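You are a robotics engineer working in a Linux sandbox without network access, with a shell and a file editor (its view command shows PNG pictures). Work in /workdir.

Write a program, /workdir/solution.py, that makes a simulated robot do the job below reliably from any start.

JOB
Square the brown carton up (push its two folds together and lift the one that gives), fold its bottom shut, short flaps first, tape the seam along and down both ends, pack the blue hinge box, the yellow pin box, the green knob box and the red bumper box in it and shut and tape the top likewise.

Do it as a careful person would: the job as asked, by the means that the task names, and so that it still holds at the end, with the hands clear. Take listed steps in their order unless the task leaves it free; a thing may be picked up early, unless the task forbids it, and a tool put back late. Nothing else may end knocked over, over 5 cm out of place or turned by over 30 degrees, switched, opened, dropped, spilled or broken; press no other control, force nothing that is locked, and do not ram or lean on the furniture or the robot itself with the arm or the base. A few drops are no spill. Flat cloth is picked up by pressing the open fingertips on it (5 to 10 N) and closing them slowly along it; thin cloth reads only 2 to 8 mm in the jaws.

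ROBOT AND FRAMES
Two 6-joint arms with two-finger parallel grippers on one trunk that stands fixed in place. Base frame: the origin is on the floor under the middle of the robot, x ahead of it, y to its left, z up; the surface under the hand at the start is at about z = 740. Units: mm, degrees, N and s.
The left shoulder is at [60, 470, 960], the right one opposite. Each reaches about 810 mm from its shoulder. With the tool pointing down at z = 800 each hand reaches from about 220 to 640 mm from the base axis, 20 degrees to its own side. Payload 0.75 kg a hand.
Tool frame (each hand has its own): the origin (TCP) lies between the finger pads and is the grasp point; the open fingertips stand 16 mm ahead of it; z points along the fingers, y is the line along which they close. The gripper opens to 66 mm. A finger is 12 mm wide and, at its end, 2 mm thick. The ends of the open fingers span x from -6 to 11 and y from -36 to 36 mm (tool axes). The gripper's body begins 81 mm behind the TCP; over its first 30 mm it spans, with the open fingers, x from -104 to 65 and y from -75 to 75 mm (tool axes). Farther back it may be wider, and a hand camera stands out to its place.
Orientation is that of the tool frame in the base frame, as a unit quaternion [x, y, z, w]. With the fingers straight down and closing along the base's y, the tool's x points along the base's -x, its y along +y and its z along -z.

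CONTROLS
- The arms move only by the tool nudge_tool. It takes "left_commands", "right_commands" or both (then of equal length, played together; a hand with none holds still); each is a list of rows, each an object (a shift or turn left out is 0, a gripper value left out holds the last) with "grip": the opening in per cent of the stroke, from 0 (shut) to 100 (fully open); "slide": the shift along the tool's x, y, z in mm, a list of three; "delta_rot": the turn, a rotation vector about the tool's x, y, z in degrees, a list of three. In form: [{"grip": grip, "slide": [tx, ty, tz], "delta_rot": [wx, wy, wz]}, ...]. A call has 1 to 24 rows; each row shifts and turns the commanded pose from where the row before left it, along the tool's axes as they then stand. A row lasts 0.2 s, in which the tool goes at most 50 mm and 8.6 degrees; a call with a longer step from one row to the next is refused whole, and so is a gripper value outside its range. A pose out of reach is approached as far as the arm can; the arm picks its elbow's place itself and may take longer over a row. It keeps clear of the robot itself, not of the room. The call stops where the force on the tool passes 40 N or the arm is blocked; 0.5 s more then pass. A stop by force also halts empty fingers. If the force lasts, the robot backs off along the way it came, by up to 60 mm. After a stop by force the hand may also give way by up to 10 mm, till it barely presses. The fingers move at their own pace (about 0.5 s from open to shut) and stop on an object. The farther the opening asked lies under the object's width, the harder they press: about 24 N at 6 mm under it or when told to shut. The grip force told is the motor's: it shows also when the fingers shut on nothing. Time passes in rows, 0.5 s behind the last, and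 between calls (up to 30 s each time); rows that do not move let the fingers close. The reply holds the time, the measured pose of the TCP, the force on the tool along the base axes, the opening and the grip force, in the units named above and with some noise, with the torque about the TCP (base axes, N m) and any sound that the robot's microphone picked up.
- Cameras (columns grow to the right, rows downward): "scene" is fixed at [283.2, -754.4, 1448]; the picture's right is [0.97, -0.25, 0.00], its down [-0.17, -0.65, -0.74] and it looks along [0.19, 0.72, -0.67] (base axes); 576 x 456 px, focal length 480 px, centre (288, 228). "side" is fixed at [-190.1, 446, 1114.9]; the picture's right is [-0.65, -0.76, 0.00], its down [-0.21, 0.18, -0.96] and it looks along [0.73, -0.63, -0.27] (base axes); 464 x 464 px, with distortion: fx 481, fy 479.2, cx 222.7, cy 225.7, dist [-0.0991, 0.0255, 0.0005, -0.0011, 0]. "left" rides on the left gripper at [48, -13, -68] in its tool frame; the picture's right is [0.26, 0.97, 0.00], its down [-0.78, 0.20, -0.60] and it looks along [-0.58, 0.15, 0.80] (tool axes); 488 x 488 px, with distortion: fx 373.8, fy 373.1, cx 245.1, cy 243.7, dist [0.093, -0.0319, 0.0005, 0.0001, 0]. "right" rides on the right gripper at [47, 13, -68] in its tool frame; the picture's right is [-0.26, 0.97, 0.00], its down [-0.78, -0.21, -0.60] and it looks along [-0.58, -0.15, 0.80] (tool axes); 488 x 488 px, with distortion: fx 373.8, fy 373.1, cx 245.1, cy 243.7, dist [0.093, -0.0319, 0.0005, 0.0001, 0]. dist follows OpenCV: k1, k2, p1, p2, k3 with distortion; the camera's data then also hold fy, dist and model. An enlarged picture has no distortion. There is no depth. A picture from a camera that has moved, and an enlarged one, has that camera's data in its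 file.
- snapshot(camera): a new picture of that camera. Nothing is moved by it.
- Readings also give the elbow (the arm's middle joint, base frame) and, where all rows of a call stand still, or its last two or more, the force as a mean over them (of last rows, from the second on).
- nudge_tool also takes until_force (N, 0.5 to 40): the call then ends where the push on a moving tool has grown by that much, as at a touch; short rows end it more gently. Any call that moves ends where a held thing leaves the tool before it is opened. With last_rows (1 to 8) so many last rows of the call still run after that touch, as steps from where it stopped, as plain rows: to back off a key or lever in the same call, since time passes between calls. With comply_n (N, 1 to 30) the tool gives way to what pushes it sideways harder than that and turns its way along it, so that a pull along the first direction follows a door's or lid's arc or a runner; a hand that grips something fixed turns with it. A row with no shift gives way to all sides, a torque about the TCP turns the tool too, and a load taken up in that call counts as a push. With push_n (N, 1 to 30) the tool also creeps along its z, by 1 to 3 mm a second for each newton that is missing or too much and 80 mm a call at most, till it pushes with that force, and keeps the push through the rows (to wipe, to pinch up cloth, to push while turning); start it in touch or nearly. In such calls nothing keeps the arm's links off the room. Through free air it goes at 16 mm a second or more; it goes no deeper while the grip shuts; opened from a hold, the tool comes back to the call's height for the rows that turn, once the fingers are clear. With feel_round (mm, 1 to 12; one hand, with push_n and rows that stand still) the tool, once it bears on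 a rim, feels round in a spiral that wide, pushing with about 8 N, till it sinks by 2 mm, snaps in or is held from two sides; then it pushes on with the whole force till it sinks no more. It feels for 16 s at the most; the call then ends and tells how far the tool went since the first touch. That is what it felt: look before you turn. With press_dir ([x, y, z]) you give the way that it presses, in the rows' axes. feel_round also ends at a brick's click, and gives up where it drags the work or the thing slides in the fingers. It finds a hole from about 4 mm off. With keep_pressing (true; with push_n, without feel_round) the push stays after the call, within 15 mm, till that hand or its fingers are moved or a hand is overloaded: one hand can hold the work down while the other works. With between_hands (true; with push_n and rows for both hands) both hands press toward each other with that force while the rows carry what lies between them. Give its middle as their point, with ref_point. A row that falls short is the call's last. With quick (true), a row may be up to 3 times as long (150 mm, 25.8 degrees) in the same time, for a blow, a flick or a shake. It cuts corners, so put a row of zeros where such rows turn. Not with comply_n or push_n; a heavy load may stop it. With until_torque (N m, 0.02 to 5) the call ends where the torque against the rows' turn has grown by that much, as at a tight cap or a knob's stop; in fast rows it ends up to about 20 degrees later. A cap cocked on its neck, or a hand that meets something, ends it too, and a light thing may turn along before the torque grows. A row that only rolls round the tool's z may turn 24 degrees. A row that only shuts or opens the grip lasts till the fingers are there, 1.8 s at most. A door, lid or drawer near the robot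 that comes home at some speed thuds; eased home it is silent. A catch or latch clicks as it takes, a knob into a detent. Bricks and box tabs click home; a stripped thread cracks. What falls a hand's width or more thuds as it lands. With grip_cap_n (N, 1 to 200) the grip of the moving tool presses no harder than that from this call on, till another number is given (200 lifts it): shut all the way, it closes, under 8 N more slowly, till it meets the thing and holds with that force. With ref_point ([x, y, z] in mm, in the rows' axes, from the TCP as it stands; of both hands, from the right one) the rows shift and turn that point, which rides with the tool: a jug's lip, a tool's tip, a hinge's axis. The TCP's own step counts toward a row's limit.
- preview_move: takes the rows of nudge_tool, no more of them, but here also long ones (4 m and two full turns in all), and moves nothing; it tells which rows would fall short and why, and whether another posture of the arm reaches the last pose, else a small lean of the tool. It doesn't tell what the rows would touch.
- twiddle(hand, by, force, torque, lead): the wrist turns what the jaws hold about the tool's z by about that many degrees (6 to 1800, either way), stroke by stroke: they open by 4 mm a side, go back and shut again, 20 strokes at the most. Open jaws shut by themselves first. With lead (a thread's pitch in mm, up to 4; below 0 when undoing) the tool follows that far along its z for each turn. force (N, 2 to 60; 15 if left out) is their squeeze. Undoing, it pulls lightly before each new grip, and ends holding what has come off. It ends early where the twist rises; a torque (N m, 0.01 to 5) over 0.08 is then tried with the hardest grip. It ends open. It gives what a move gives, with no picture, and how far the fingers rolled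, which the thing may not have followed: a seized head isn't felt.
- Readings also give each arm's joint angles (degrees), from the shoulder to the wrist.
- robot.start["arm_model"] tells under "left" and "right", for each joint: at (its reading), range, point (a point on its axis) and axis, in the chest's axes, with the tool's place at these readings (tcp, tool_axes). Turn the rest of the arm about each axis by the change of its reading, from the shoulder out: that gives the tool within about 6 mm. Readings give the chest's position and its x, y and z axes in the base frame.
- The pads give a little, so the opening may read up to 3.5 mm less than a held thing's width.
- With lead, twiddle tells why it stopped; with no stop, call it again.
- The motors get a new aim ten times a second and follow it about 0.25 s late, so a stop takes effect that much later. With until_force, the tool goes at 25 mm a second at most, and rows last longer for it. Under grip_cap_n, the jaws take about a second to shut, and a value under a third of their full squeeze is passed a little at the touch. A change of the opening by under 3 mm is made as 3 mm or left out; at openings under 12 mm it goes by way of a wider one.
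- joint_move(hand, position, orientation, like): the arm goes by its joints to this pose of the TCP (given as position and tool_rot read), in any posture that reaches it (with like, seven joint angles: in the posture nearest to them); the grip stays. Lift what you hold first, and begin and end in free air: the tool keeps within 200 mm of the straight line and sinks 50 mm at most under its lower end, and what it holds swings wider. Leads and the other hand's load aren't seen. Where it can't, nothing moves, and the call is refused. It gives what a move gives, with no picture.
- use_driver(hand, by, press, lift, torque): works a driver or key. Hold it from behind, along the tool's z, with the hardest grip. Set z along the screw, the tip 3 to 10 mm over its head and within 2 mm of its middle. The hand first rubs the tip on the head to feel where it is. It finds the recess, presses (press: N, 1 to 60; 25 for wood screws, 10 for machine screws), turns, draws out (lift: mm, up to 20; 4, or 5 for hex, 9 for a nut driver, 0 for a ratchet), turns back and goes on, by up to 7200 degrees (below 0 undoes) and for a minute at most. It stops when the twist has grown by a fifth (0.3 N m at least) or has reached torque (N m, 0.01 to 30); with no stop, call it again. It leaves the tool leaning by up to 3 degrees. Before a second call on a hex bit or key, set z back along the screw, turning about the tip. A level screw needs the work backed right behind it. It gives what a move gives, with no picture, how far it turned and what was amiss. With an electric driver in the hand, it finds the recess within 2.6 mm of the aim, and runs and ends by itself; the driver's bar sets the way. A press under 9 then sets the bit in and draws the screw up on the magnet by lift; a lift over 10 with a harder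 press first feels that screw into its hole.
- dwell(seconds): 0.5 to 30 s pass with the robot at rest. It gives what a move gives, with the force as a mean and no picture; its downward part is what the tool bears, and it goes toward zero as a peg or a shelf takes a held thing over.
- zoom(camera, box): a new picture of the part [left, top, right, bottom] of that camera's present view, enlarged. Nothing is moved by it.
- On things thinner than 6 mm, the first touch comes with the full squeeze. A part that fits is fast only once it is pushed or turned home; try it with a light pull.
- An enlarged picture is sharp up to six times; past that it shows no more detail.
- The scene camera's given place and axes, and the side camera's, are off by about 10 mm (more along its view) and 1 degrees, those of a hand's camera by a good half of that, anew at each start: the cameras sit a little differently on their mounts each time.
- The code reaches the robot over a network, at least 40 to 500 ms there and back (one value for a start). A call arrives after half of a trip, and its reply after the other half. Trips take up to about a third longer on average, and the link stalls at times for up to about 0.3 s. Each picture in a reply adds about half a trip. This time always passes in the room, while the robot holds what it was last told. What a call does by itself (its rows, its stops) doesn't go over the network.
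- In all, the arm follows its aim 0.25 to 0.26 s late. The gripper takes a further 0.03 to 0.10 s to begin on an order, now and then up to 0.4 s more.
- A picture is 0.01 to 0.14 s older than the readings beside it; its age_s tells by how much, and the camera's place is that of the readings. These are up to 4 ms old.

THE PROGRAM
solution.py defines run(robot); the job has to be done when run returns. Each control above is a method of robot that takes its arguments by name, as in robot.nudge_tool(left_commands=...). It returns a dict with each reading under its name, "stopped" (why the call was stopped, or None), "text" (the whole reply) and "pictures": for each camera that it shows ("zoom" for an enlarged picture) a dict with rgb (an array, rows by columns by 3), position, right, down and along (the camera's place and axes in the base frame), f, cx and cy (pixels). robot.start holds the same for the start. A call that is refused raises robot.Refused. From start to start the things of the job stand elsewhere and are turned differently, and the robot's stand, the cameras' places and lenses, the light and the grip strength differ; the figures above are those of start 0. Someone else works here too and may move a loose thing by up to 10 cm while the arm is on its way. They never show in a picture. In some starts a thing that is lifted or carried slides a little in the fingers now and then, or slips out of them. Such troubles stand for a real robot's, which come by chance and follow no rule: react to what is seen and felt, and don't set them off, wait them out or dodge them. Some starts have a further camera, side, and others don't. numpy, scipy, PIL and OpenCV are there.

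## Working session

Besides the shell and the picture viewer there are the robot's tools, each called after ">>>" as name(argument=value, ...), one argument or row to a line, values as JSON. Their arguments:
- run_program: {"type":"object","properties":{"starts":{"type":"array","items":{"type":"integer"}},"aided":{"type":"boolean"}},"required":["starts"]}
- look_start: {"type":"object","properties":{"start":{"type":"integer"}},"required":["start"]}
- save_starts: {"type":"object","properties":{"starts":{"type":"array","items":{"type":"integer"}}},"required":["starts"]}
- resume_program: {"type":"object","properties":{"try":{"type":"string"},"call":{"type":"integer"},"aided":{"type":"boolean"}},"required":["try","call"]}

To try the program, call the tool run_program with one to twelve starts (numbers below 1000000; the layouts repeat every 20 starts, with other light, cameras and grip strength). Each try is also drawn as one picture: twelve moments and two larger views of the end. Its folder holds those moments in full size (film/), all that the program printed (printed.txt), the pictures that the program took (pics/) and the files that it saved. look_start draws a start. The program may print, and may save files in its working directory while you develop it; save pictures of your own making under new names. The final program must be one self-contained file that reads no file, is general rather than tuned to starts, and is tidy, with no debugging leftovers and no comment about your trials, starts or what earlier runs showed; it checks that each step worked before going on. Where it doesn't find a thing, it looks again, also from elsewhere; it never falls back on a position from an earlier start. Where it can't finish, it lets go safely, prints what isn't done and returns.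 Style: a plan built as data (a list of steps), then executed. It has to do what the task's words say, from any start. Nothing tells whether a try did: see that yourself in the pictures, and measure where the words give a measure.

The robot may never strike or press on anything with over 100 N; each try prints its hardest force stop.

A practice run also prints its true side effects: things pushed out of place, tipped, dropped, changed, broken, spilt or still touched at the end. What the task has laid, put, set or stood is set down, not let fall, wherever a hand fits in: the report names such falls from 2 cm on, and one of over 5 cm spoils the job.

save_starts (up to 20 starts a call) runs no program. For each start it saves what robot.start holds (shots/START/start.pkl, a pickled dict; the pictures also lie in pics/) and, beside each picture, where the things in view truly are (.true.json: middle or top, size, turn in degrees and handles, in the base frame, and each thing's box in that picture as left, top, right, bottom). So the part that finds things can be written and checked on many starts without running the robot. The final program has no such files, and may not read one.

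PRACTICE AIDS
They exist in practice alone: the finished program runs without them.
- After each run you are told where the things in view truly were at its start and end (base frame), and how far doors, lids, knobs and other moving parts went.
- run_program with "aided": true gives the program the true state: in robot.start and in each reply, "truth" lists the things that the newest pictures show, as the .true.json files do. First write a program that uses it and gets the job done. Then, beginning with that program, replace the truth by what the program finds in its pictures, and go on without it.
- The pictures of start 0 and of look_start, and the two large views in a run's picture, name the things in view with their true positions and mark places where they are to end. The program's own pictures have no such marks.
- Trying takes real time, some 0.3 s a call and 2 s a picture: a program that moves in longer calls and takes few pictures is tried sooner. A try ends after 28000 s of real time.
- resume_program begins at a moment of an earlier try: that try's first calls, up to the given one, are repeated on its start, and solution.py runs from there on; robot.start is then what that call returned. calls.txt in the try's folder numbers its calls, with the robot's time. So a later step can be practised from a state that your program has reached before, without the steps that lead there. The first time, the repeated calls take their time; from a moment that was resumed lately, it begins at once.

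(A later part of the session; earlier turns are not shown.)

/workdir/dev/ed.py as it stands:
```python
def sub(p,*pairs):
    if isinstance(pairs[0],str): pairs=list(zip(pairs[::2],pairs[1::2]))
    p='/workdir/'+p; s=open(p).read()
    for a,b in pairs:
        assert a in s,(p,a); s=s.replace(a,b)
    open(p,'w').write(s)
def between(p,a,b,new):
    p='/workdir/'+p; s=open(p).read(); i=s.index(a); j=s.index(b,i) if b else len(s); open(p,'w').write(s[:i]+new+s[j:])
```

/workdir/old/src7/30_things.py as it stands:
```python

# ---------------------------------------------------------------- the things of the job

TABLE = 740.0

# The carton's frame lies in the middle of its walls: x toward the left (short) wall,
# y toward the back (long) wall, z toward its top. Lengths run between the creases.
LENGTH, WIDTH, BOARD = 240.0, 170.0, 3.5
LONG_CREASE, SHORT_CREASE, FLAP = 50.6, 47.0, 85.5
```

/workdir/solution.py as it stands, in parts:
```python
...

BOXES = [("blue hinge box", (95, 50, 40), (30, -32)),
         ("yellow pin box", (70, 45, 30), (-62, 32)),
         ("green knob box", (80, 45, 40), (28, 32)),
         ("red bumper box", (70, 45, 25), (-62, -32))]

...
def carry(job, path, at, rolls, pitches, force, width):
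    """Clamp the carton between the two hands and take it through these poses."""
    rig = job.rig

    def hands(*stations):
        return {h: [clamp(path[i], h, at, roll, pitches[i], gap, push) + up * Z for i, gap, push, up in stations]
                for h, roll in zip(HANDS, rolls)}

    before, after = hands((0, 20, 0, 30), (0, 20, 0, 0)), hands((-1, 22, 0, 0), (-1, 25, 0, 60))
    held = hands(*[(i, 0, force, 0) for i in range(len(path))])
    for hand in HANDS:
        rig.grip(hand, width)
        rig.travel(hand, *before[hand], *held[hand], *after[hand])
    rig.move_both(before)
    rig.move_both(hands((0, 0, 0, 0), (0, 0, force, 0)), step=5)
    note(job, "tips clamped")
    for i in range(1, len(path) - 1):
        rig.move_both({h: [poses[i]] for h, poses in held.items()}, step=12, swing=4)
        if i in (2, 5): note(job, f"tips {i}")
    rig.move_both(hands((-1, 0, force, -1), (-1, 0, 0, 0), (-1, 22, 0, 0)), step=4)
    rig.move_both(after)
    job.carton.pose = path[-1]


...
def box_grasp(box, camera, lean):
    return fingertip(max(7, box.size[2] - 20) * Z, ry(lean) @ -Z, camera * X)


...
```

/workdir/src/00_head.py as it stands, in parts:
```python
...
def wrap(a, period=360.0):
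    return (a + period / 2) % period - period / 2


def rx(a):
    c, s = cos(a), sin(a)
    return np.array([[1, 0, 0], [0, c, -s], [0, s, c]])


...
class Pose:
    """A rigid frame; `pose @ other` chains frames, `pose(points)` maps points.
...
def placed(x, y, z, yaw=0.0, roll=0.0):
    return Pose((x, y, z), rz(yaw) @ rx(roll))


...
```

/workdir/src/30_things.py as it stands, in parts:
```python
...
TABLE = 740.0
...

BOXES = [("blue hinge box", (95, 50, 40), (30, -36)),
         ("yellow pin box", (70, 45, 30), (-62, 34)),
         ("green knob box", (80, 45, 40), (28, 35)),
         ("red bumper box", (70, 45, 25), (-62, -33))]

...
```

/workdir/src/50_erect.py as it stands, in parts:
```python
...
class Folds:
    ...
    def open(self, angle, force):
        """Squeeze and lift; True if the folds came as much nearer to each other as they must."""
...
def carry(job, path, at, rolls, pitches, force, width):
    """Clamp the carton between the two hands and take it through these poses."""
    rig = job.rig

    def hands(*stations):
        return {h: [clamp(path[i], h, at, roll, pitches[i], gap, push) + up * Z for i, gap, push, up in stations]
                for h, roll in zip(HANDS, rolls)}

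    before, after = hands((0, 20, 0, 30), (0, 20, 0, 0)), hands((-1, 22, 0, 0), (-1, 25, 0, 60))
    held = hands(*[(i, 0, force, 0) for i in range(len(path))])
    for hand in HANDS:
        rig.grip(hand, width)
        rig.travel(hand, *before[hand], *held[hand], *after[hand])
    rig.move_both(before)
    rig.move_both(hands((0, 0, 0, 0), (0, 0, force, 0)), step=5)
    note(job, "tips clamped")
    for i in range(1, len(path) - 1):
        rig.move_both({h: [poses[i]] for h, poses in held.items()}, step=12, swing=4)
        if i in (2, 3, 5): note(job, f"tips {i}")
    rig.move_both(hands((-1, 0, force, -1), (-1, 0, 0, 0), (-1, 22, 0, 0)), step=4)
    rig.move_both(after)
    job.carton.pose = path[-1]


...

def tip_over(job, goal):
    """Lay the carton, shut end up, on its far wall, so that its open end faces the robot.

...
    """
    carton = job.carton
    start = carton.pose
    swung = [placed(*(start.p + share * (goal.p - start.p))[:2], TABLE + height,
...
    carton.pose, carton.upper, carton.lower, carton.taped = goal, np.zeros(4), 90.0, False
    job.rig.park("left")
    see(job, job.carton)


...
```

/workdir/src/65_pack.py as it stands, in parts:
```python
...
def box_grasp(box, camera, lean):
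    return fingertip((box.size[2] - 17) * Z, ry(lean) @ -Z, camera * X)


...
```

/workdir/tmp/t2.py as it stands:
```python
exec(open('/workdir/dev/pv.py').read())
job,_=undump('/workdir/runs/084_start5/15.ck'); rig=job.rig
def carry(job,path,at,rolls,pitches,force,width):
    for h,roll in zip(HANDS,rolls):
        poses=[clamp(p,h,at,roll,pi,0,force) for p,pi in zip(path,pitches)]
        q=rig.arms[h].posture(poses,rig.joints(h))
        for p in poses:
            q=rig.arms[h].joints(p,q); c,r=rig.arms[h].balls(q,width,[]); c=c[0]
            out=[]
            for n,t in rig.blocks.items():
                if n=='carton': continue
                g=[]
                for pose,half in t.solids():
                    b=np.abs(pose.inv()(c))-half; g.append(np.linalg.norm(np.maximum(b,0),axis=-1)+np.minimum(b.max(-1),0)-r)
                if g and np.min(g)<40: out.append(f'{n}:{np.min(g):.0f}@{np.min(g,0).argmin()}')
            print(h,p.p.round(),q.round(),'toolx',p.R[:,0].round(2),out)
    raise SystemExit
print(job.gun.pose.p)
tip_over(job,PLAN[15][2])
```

```bash
cd /workdir; cat $(ls -d runs/*/|tail -1)notes.txt
```

```text
== 15 lay the carton on its side
#312 tips clamped Le[-4,0,2] f[1,-1,0] w46 Re[3,0,6] f[-3,0,-1] w46 | d[-1,-2,1] r[0,0,1] k2 u[90,90,90,90] l[[128,27,35],[129,68,11]] r[[-125,66,14],[-126,25,38]] low0
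#314 tips 2 Le[-2,2,0] f[4,-8,1] w46 Re[0,-3,5] f[0,2,-2] w46 | d[-30,48,15] r[75,-9,-15] k2 u[90,90,90,90] l[[125,75,61],[127,66,14]] r[[-125,62,9],[-127,72,56]] low27
#317 tips 5 Le[-2,-1,3] f[1,-1,0] w46 Re[0,2,8] f[-1,-1,-2] w46 | d[-61,-14,-48] r[87,-26,-27] k2 u[90,90,90,90] l[[127,72,14],[123,114,-9]] r[[-121,118,32],[-117,77,56]] low-0
#324 saw carton True q0.17 at[438,-221,828] 97 moved[-2,9] -8 err[-3,-4,0] -0.6 k-2/-2 u[0,0,0,0]/[0,0,0,2]
#327 saw carton True q0.16 at[438,-221,828] 98 moved[-1,0] 0 err[-3,-5,0] -0.5 k-1/-2 u[0,0,0,0]/[0,0,0,2]
-- 16.ck call 328 68s [441,-216,829] yaw98 k-2 u[0,0,0,2]
== 16 stand it on its bottom
#335 pinched Re[0,2,2] f[2,1,-4] w4 | d[5,-4,-1] r[5,-1,0] k-2 u[0,0,0,-2]
#343 saw carton True q0.17 at[396,-202,792] 129 moved[2,1] -1 err[-2,-4,0] -0.4 k-2/-2 u[0,0,0,0]/[0,0,0,0]
-- 17.ck call 344 41s [398,-198,792] yaw130 k-2 u[0,0,0,0]
== 17 bring the carton into place
-- 18.ck call 345 1s [398,-198,792] yaw130 k-2 u[0,0,0,0]
== 18 fetch the blue hinge box
#349 saw blue True q0.19 at[413,190,748] -98 moved[1,-2] -1 err[1,-2,-1] -0.9
#358 glance blue True q0.35 moved[-1,0,0] 0 err[0,-2,0] -0.9
#359 at the thing Le[3,1,3] f[3,-2,-4] w66 Re[-3,-1,2] f[-3,-2,3] w66 | d[1,-4,0] r[0,0,0] k-2 u[0,0,0,0]
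#362 set down Le[2,0,3] f[2,-2,-2] w49 Re[-3,-1,3] f[-3,-1,3] w66 | d[1,-4,0] r[0,0,0] k-2 u[0,0,0,0] b[218,-62,-32]t0
-- 19.ck call 366 34s [398,-198,792] yaw130 k-2 u[0,0,0,0]
== 19 pack the blue hinge box
#370 saw blue True q0.20 at[306,8,740] 130 moved[3,-1] 0 err[0,-2,0] -0.4
#379 glance blue True q0.31 moved[-1,0,1] -0 err[-1,-2,1] -0.7
#380 at the thing Re[2,0,2] f[0,2,-2] w66 | d[1,-4,0] r[0,0,0] k-2 u[0,0,0,0]
#385 set down Re[0,0,3] f[2,1,-8] w49 | d[1,-4,0] r[0,0,0] k-2 u[0,0,0,0] b[29,-27,-19]t14
#387 out Re[2,-3,2] f[-1,1,-1] w58 | d[1,-4,0] r[0,0,0] k-2 u[0,0,0,0] b[27,-28,-25]t4
-- 20.ck call 388 41s [398,-198,792] yaw130 k-2 u[0,0,0,0]
== 20 fetch the yellow pin box
#391 saw yellow True q0.17 at[397,76,748] -98 moved[0,-2] -1 err[0,-2,-1] -0.9
#400 glance yellow False q0.00 moved[0,0,0] 0 err[-36,-58,-1] -0.9
#404 saw yellow True q0.20 at[433,131,747] 83 moved[36,55] 1 err[0,-3,-2] -0.3
#407 saw yellow True q0.22 at[432,131,747] 82 moved[-2,-1] -1 err[-1,-3,-2] -1.1
#416 glance yellow True q0.29 moved[1,1,2] 0 err[-1,-2,-1] -0.8
#417 at the thing Le[0,-1,3] f[2,-1,-5] w63 Re[2,-1,7] f[-2,0,-2] w58 | d[1,-4,0] r[0,0,0] k-2 u[0,0,0,0]
#420 set down Le[1,0,2] f[1,-2,-3] w44 Re[1,-1,8] f[-1,0,-3] w58 | d[1,-4,0] r[0,0,0] k-2 u[0,0,0,0] b[27,-28,-25]t4 y[220,-61,-37]t0
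-- 21.ck call 424 55s [398,-198,792] yaw130 k-2 u[0,0,0,0]
== 21 pack the yellow pin box
#429 saw yellow True q0.19 at[303,8,740] 130 moved[0,-1] 1 err[-1,-2,0] 0.2
#436 glance yellow True q0.29 moved[-1,-1,2] -0 err[-1,-3,2] -0.1
#437 at the thing Re[-1,3,1] f[1,0,-8] w63 | d[1,-4,0] r[0,0,0] k-2 u[0,0,0,0]
#443 set down Re[-2,1,3] f[0,-1,-1] w44 | d[1,-4,0] r[0,0,0] k-2 u[0,0,0,0] b[27,-28,-25]t4 y[-61,29,-22]t14
#445 out Re[-3,-1,1] f[0,0,0] w53 | d[1,-4,0] r[0,0,0] k-2 u[0,0,0,0] b[27,-28,-25]t4 y[-62,31,-30]t0
-- 22.ck call 446 41s [398,-198,792] yaw130 k-2 u[0,0,0,0]
== 22 fetch the green knob box
#449 saw green True q0.20 at[503,181,748] -98 moved[1,0] -1 err[1,-2,-1] -0.1
#457 glance green True q0.29 moved[-1,-1,0] -1 err[0,-3,-1] -0.7
#458 at the thing Le[0,0,1] f[2,-1,-5] w61 Re[-3,1,5] f[1,0,-4] w53 | d[1,-4,0] r[0,0,0] k-2 u[0,0,0,0]
#461 set down Le[-1,2,-1] f[2,-2,-3] w44 Re[-2,1,6] f[2,1,-5] w53 | d[1,-4,0] r[0,0,0] k-2 u[0,0,0,0] b[27,-28,-25]t4 y[-62,32,-30]t0 g[223,-61,-32]t0
-- 23.ck call 465 33s [398,-198,792] yaw130 k-2 u[0,0,0,0]
== 23 pack the green knob box
#470 saw green True q0.19 at[302,10,740] 130 moved[-1,1] 1 err[0,-1,0] -0.1
#479 glance green True q0.29 moved[-1,0,1] -0 err[-1,-1,1] -0.4
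#480 at the thing Re[2,1,5] f[0,2,-3] w63 | d[1,-4,0] r[0,0,0] k-2 u[0,0,0,0]
#484 set down Re[2,0,14] f[6,7,-18] w44 | d[1,-4,0] r[0,0,0] k-2 u[0,0,0,0] b[27,-28,-26]t4 y[-62,31,-30]t0 g[26,26,-11]t14
#486 out Re[1,-2,0] f[0,0,0] w54 | d[2,-8,0] r[0,0,0] k-2 u[0,0,0,0] b[26,-28,-25]t4 y[-62,31,-30]t0 g[24,33,-26]t4
-- 24.ck call 487 39s [401,-195,792] yaw129 k-2 u[0,0,0,0]
== 24 fetch the red bumper box
#490 saw red True q0.18 at[486,64,748] -97 moved[-1,-2] -0 err[-1,-3,-1] -0.4
#498 glance red True q0.31 moved[-1,0,0] -0 err[-1,-3,-1] -0.8
#499 at the thing Le[1,-3,5] f[5,-5,-4] w61 Re[2,-2,4] f[1,2,-4] w54 | d[2,-8,0] r[0,0,0] k-2 u[0,0,0,0]
#502 set down Le[1,-2,6] f[5,-9,-8] w43 Re[2,-1,5] f[0,1,-5] w54 | d[2,-8,0] r[0,0,0] k-2 u[0,0,0,0] b[26,-28,-25]t4 y[-62,31,-30]t0 g[24,33,-26]t4 r[220,-54,-39]t0
-- 25.ck call 506 37s [401,-195,792] yaw129 k-2 u[0,0,0,0]
== 25 pack the red bumper box
#511 saw red True q0.18 at[303,8,740] 131 moved[0,-1] 1 err[0,-1,0] 0.8
#520 glance red True q0.30 moved[-1,-1,2] -1 err[-1,-2,2] -0.3
#521 at the thing Re[2,2,5] f[1,2,-10] w66 | d[2,-8,0] r[0,0,0] k-2 u[0,0,0,0]
#525 set down Re[3,2,6] f[1,0,-11] w43 | d[2,-8,0] r[0,0,0] k-2 u[0,0,0,0] b[26,-28,-25]t4 y[-62,31,-30]t0 g[24,33,-26]t4 r[-62,-30,-25]t15
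#527 out Re[1,-2,0] f[1,0,0] w53 | d[2,-8,0] r[0,0,0] k-2 u[0,0,0,0] b[26,-28,-25]t4 y[-63,38,-30]t0 g[24,33,-26]t4 r[-62,-30,-32]t0
-- 26.ck call 528 40s [401,-195,792] yaw129 k-2 u[0,0,0,0]
== 26 look at the packed carton
#532 saw carton True q0.16 at[399,-198,792] 130 moved[4,4] 0 err[-2,-3,0] 0.4 k-2/-2 u[0,0,0,0]/[0,0,0,0]
-- 27.ck call 533 8s [401,-195,792] yaw129 k-2 u[0,0,0,0]
== 27 fold the top's short flaps
#543 overbent Le[-1,0,4] f[0,-2,-7] w0 Re[-2,1,4] f[1,-3,-2] w0 | d[1,-3,0] r[0,0,0] k-2 u[125,0,124,0]
#550 saw carton True q0.23 at[398,-199,792] 129 moved[-1,-1] -1 err[-3,-4,0] -0.3 k-1/-2 u[75,0,76,0]/[73,0,72,0]
-- 28.ck call 551 58s [401,-195,792] yaw129 k-2 u[73,0,72,0]
== 28 hold the top's short flaps flat
#561 wedged Re[1,1,-1] f[-1,-1,-4] w51 | d[2,-5,0] r[0,0,0] k-2 u[90,0,90,0]
-- 29.ck call 562 28s [401,-195,792] yaw129 k-2 u[91,0,90,0]
== 29 fold the top's far flap
#566 goal 12 felt 12 torque 460 tip [ 56.5 -73.4 121.4] Le[-1,1,0] f[-4,-5,-2] w65 Re[-1,-2,-2] f[0,0,-3] w52 | d[1,-1,0] r[0,0,1] k-2 u[92,0,91,14]
#567 goal 24 felt 22 torque 447 tip [ 56.3 -60.7 118. ] Le[0,2,2] f[0,-11,-10] w65 Re[-2,-3,-3] f[2,1,-4] w52 | d[1,0,0] r[0,0,1] k-2 u[92,0,91,24]
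#568 goal 34 felt 36 torque 455 tip [ 56.5 -46.  109.5] Le[-4,-2,2] f[1,-12,-9] w65 Re[-2,-3,-3] f[2,1,-4] w52 | d[1,0,0] r[0,0,1] k-2 u[92,0,91,38]
#569 goal 48 felt 48 torque 426 tip [ 56.1 -34.9  98.2] Le[-6,-3,3] f[-2,-5,-7] w66 Re[-2,-3,-3] f[2,1,-4] w52 | d[1,0,0] r[0,0,1] k-2 u[92,0,91,51]
#570 goal 60 felt 56 torque 408 tip [ 56.2 -29.7  90.2] Le[-5,-3,8] f[2,-9,-12] w66 Re[-1,-3,-3] f[2,1,-4] w52 | d[1,0,0] r[0,0,1] k-2 u[93,0,91,60]
#571 goal 68 felt 66 torque 447 tip [ 57.  -30.2  76.3] Le[-4,-1,2] f[2,-9,-12] w66 Re[-1,-4,-3] f[2,2,-5] w52 | d[0,1,0] r[0,0,1] k-2 u[93,0,92,71]
#572 goal 78 felt 77 torque 457 tip [ 57.2 -30.2  63.6] Le[-3,1,0] f[2,-7,-10] w66 Re[-1,-4,-3] f[2,2,-5] w52 | d[0,1,0] r[0,0,1] k-2 u[93,0,92,83]
#573 goal 88 felt 84 torque 455 tip [ 57.  -30.5  56.7] Le[-2,1,2] f[4,-7,-12] w66 Re[-1,-4,-3] f[2,2,-4] w52 | d[0,1,0] r[0,0,1] k-2 u[93,0,92,90]
#576 wedge out Le[-2,1,4] f[3,-6,-19] w66 Re[4,-2,0] f[-1,0,-3] w40 | d[0,1,0] r[0,0,1] k-2 u[90,0,90,90]
#581 saw carton True q0.22 at[397,-202,792] 130 moved[-2,-3] 1 err[-1,-3,0] -0.1 k-2/-2 u[90,0,90,90]/[90,0,90,90]
-- 30.ck call 582 73s [397,-199,792] yaw130 k-2 u[90,0,90,90]
== 30 fold the top's near flap
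#586 goal 15 felt 13 force 6.0 Le[-2,1,4] f[-3,-8,-16] w66 Re[-2,-1,5] f[4,4,-5] w66 | d[0,-2,0] r[0,0,1] k-2 u[90,15,90,90]
#587 goal 28 felt 24 force 5.9 Le[-2,0,4] f[-1,-9,-23] w66 Re[-2,-2,5] f[5,4,-7] w66 | d[0,-2,0] r[0,0,1] k-2 u[90,26,90,90]
#588 goal 39 felt 36 force 6.0 Le[-2,1,4] f[1,-10,-22] w66 Re[-1,0,6] f[3,2,-8] w66 | d[0,-2,0] r[0,0,1] k-2 u[90,38,90,90]
#589 goal 51 felt 47 force 6.0 Le[-2,0,4] f[2,-9,-22] w66 Re[0,0,7] f[1,1,-9] w66 | d[0,-2,0] r[0,0,1] k-2 u[90,49,90,90]
#590 goal 62 felt 56 force 6.1 Le[-2,0,4] f[2,-8,-16] w66 Re[0,0,6] f[2,1,-10] w66 | d[0,-1,0] r[0,0,1] k-2 u[90,59,90,90]
#591 goal 71 felt 66 force 6.4 Le[-2,0,4] f[4,-9,-18] w66 Re[0,0,6] f[0,0,-10] w66 | d[0,-1,0] r[0,0,1] k-2 u[90,68,90,90]
#592 goal 81 felt 74 force 6.6 Le[-2,0,4] f[4,-10,-16] w66 Re[0,1,6] f[0,0,-9] w65 | d[0,-2,0] r[0,0,1] k-2 u[90,77,90,90]
#593 goal 89 felt 83 force 7.0 Le[-2,0,4] f[3,-8,-16] w66 Re[0,1,5] f[-2,-1,-8] w65 | d[0,-2,0] r[0,0,1] k-2 u[90,85,90,90]
#595 left off Le[-1,2,-1] f[4,-6,-5] w66 Re[-1,1,1] f[-3,-2,-12] w65 | d[0,-1,0] r[0,0,1] k-2 u[90,90,90,89]
#602 saw carton True q0.28 at[396,-204,792] 130 moved[0,-4] 1 err[-1,-4,0] -0.2 k-1/-2 u[90,90,90,90]/[90,90,90,90]
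-- 31.ck call 603 83s [398,-200,792] yaw130 k-2 u[90,90,90,90]
== 31 take the tape gun
#606 saw tape True q0.29 at[471,-565,769] 1 moved[0,-1] 1
#612 glance tape True q0.26 moved[0,0,4] 0 err[-4,-6,4] 0.4
#613 at the thing Le[-2,-1,4] f[3,-5,-19] w66 Re[1,-3,2] f[9,-2,-9] w50 | d[3,-4,0] r[0,0,0] k-2 u[90,90,90,90] | roller[-452,91,-75] lean90
#616 hold[-39,-15,0] phi44 tw-1 roller[-450,92,-75] Le[-2,-1,4] f[3,-5,-19] w66 Re[1,-2,1] f[18,-5,-21] w22 | d[3,-4,0] r[0,0,0] k-2 u[90,90,90,90] | roller[-453,91,-75] lean90
#619 hold[-39,-15,1] phi45 tw-1 roller[-262,156,-83] Le[-1,-1,5] f[3,-5,-19] w66 Re[-1,3,-4] f[0,1,9] w22 | d[3,-4,0] r[0,0,0] k-2 u[90,90,90,90] | roller[-267,156,-86] lean-20
#622 hold[-39,-15,0] phi45 tw-1 roller[-212,-3,-58] Le[-1,-1,5] f[3,-5,-18] w66 Re[-1,2,2] f[7,1,-2] w22 | d[3,-4,0] r[0,0,0] k-2 u[90,90,90,90] | roller[-214,-7,-59] lean0
-- 32.ck call 623 98s [397,-200,792] yaw130 k-2 u[90,90,90,90]
== 32 tape the top's first end
   #626 heard rip
   #627 heard rip
#628 hold[-39,-15,0] phi45 tw-10 roller[-137,1,-38] Le[1,0,5] f[2,-2,-22] w66 Re[2,0,-1] f[-5,5,6] w24 | d[3,-4,0] r[0,0,0] k-2 u[90,90,90,90] | roller[-138,-5,-39] lean-12
   #629 heard rip
#629 wall top Le[1,0,5] f[0,1,-20] w66 Re[0,1,4] f[-2,6,1] w24 | d[3,-4,0] r[0,0,0] k-2 u[90,90,90,90] | roller[-134,-7,3] lean-13
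-- 33.ck call 632 38s [397,-200,792] yaw130 k-2 u[90,90,90,90]
== 33 tape the top's seam
#634 hold[-42,-15,0] phi46 tw-1 roller[-117,1,28] Le[2,0,5] f[-1,1,-26] w66 Re[1,2,1] f[11,4,-4] w22 | d[3,-4,0] r[0,0,0] k-2 u[90,90,90,90] | roller[-120,-3,26] lean12
#639 hold[-42,-15,0] phi46 tw-1 roller[-116,-1,13] Le[2,0,4] f[-1,1,-26] w66 Re[0,-1,1] f[-2,1,-6] w22 | d[3,-4,0] r[0,0,0] k-2 u[90,90,90,90] | roller[-118,-4,12] lean12
   #640 heard rip,rip
#641 hold[-42,-15,0] phi46 tw-1 roller[-51,0,14] Le[1,0,5] f[-1,0,-26] w66 Re[0,-1,2] f[7,5,-10] w22 | d[3,-4,0] r[0,0,0] k-2 u[90,90,90,90] | roller[-51,-3,12] lean11
#642 left off Le[0,2,-1] f[-1,2,3] w66 Re[0,-1,2] f[7,6,-11] w22 | d[3,-4,0] r[0,0,0] k-2 u[90,90,90,90] | roller[-52,-4,12] lean11
   #648 heard rip,rip
#649 hold[-42,-15,0] phi46 tw-1 roller[25,-3,14] Le[1,0,6] f[2,-3,-16] w0 Re[2,0,2] f[5,6,-12] w22 | d[3,-4,0] r[0,0,0] k-2 u[90,90,90,90] | roller[23,-8,12] lean11
   #650 heard rip,rip
#651 hold[-42,-15,0] phi46 tw-1 roller[108,-3,15] Le[1,0,6] f[0,-1,-15] w0 Re[0,1,3] f[7,11,-18] w22 | d[3,-4,0] r[0,0,0] k-2 u[90,90,90,90] | roller[105,-5,12] lean12
#651 rolled Le[1,0,6] f[0,-1,-15] w0 Re[0,1,3] f[7,11,-18] w22 | d[3,-4,0] r[0,0,0] k-2 u[90,90,90,90] | roller[105,-5,12] lean12
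-- 34.ck call 653 80s [397,-200,792] yaw130 k-2 u[90,90,90,90]
== 34 tape the top's last end
#656 hold[-42,-15,0] phi46 tw-1 roller[154,-3,-5] Le[2,1,6] f[1,-2,-16] w0 Re[-2,2,2] f[1,1,1] w22 | d[3,-4,0] r[0,0,0] k-2 u[90,90,90,90] | roller[152,-7,-8] lean63
   #657 heard rip
#658 hold[-42,-15,0] phi46 tw8 roller[139,0,-15] Le[1,1,5] f[-2,2,-25] w0 Re[-8,6,2] f[5,-7,5] w24 | d[3,-4,0] r[0,0,0] k-2 u[90,90,90,90] | roller[135,0,-15] lean60
   #659 heard rip
#660 hold[-42,-15,0] phi46 tw9 roller[140,4,-42] Le[1,1,5] f[-1,1,-24] w0 Re[-9,6,4] f[7,-3,1] w24 | d[3,-4,0] r[0,0,0] k-2 u[90,90,90,90] | roller[134,2,-42] lean60
   #661 heard snap
#661 cut Le[1,1,6] f[-2,1,-24] w0 Re[-4,4,1] f[7,1,-1] w24 | d[-2,-4,0] r[0,0,0] k-2 u[90,90,90,90] | roller[141,4,-47] lean32
-- 35.ck call 666 69s [397,-200,792] yaw130 k-2 u[90,90,90,90]
== 35 put the tape gun back
#668 hold[-45,-15,-1] phi46 tw1 roller[-173,2,48] Re[0,-3,0] f[7,2,-2] w22 | d[-2,-4,0] r[0,0,0] k-2 u[90,90,90,90] | roller[-172,-1,46] lean-13
#674 down Re[1,3,4] f[10,-4,-15] w22 | d[-2,-4,0] r[0,0,0] k-2 u[90,90,90,90] | roller[-452,88,-75] lean90
#681 saw tape True q0.28 at[474,-563,769] 1 moved[2,5] 0 err[-4,-6,0] -0.4
#681 gun back 6 mm 0 deg Re[-4,-2,3] f[23,-1,-26] w66 | d[-2,-4,0] r[0,0,0] k-2 u[90,90,90,90]
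-- 36.ck call 682 55s [398,-200,792] yaw130 k-2 u[90,90,90,90]
== 36 check the top's tape
#685 saw carton True q0.22 at[396,-205,792] 130 moved[3,-4] -0 err[-1,-5,0] -0.4 k-2/-2 u[90,90,90,90]/[90,90,90,90]
   tape True [31,32,30,26,30,26,26,25]
   tape True [39,41,37,36,39]
#689 saw carton True q0.27 at[395,-200,792] 130 moved[-1,4] 0 err[-2,-1,0] -0.1 k-2/-2 u[90,90,90,90]/[90,90,90,90]
   tape True [35,36,37,39,41,40,40,41]
   tape True [38,37,38,36,36]
-- 37.ck call 691 17s [398,-200,792] yaw130 k-2 u[90,90,90,90]
```

```bash
cd /workdir
python3 - <<'EOF'
exec(open('/workdir/dev/ed.py').read())
between('src/50_erect.py','def tip_over(','    carton.pose, carton.upper, carton.lower','''def tip_over(job, goal):
    """Lay the carton, shut end up, on its far wall, so that its open end faces the robot.

    The hands roll the way that it would swing by itself, and their fingers stay on the walls if it does.
    """
    carton = job.carton
    start = carton.pose
    swung = [placed(*(start.p + share * (goal.p - start.p))[:2], TABLE + height,
                    start.yaw + min(1, 1.6 * share) * wrap(goal.yaw - start.yaw), roll)
             for share, height, roll in ((0.1, 156, 12), (0.35, 180, 35), (0.6, 184, 60), (0.8, 152, 80), (1, 112, 90))]
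    path = [start, *swung, goal @ Pose(R=rx(180))]
    carry(job, path, (46, 14), (-40, -30), (18, 15, 5, 0, 6, 12, 12), 14, 34)
''')
sub('src/50_erect.py','if i in (2, 5):','if i in (2, 3, 5):')
sub('src/30_things.py','(30, -32)','(30, -36)','(28, 32)','(28, 35)','(-62, 32)','(-62, 34)','(-62, -32)','(-62, -33)')
sub('src/65_pack.py','max(7, box.size[2] - 20)','(box.size[2] - 17)')
EOF
sed -i "s/out.append(f'{n}/out.append(f'{n}/; s#084_start5/15.ck#084_start5/15.ck#" tmp/t2.py; python3 tmp/t2.py
```

```text
[ 471.3 -564.3  769. ]
left [ 261. -115.  892.] [-84.  42.  90. -68. -48.  86.] toolx [ 0.3  0.6 -0.7] ['stand:9@8']
left [ 276. -108.  921.] [-79.  35.  97. -53. -40.  66.] toolx [ 0.2  0.5 -0.8] []
left [318. -93. 960.] [-66.  31. 103.  -4. -39.   8.] toolx [ 0.   0.1 -1. ] []
left [371. -83. 974.] [-55.  35.  97.  28. -45. -40.] toolx [-0.3 -0.1 -0.9] []
left [400. -86. 941.] [-50.  40.  89.  44. -44. -72.] toolx [-0.6 -0.1 -0.8] []
left [418. -91. 899.] [-47.  48.  80.  57. -46. -92.] toolx [-0.8  0.  -0.6] []
left [418. -91. 875.] [-47.  52.  80.  55. -47. -89.] toolx [-0.8  0.  -0.6] []
right [ 439. -330.  893.] [  -3.   43.   87.   56.  104. -170.] toolx [ 0.6  0.1 -0.8] []
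right [ 439. -334.  921.] [  -4.   40.   87.   57.  107. -155.] toolx [ 0.4 -0.  -0.9] []
right [ 440. -344.  960.] [  -6.   38.   89.   65.  112. -129.] toolx [-0.  -0.1 -1. ] []
right [ 448. -351.  973.] [  -9.   35.   95.   73.  109. -104.] toolx [-0.5 -0.1 -0.9] []
right [ 473. -355.  941.] [ -9.  43.  85.  69. 109. -82.] toolx [-0.7 -0.3 -0.6] []
right [ 491. -361.  899.] [ -8.  53.  72.  64. 113. -72.] toolx [-0.8 -0.4 -0.5] ['leaflet:36@13']
right [ 491. -361.  875.] [ -8.  56.  71.  64. 112. -74.] toolx [-0.8 -0.4 -0.5] ['leaflet:29@13']
```

```bash
cd /workdir; ls; wc -l src/*.py dev/*.py; cat dev/b.sh
```

```text
cal
dev
old
pics
runs
shots
solution.py
src
start0
tmp
   144 src/00_head.py
   422 src/10_arm.py
   146 src/20_calib.py
   205 src/30_things.py
   188 src/35_fit.py
   166 src/40_see.py
   283 src/50_erect.py
   159 src/55_shut.py
   198 src/60_tape.py
    55 src/65_pack.py
    69 src/90_plan.py
   175 dev/aid.py
    31 dev/ba.py
    27 dev/ba2.py
    26 dev/ba3.py
    46 dev/ba9.py
    40 dev/base0.py
    55 dev/bot.py
    16 dev/clamp.py
    37 dev/design.py
   129 dev/devtools.py
    40 dev/dry.py
    18 dev/e1.py
    39 dev/e10.py
    26 dev/e11.py
    17 dev/e12.py
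    20 dev/e13.py
    20 dev/e14.py
    13 dev/e15.py
    33 dev/e16.py
    38 dev/e17.py
    23 dev/e18.py
    22 dev/e19.py
    15 dev/e2.py
    19 dev/e20.py
    48 dev/e21.py
    38 dev/e22.py
    43 dev/e23.py
    65 dev/e24.py
    62 dev/e25.py
    74 dev/e26.py
    71 dev/e27.py
    76 dev/e28.py
     7 dev/e29.py
    10 dev/e3.py
    13 dev/e30.py
     9 dev/e31.py
    13 dev/e32.py
    16 dev/e33.py
     5 dev/e34.py
     2 dev/e35.py
     2 dev/e36.py
     2 dev/e37.py
    25 dev/e38.py
    25 dev/e39.py
    24 dev/e4.py
     7 dev/e40.py
     4 dev/e41.py
     4 dev/e42.py
     9 dev/e43.py
     3 dev/e44.py
     8 dev/e45.py
     9 dev/e5.py
    17 dev/e6.py
    28 dev/e7.py
    31 dev/e8.py
    19 dev/e9.py
     8 dev/ed.py
    63 dev/fing.py
    33 dev/flaps.py
    34 dev/fric.py
    18 dev/fric2.py
    23 dev/geo.py
    34 dev/gun.py
    44 dev/kin.py
    12 dev/mont.py
    21 dev/off.py
    36 dev/pack.py
     6 dev/pics.py
    22 dev/pv.py
    35 dev/shut.py
    79 dev/shut2.py
    18 dev/stiff.py
   101 dev/tape.py
  4316 total
#!/bin/bash
# dev/b.sh "RESUME=..;LAST=..;TRUTH=.." [extra files]  -> solution.py (dev build)
cd /workdir; S="$1"; shift
{ cat src/*.py dev/aid.py "$@"; echo "RESUME=None; LAST=99; PICTURES=True; TRUTH=('things','carton','gun','box','hold')"; echo "$S"; } > solution.py
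python3 -m pyflakes solution.py 2>/dev/null | grep -v "redefinition\|imported but" | head; python3 -c "compile(open('solution.py').read(),'s','exec')"
```

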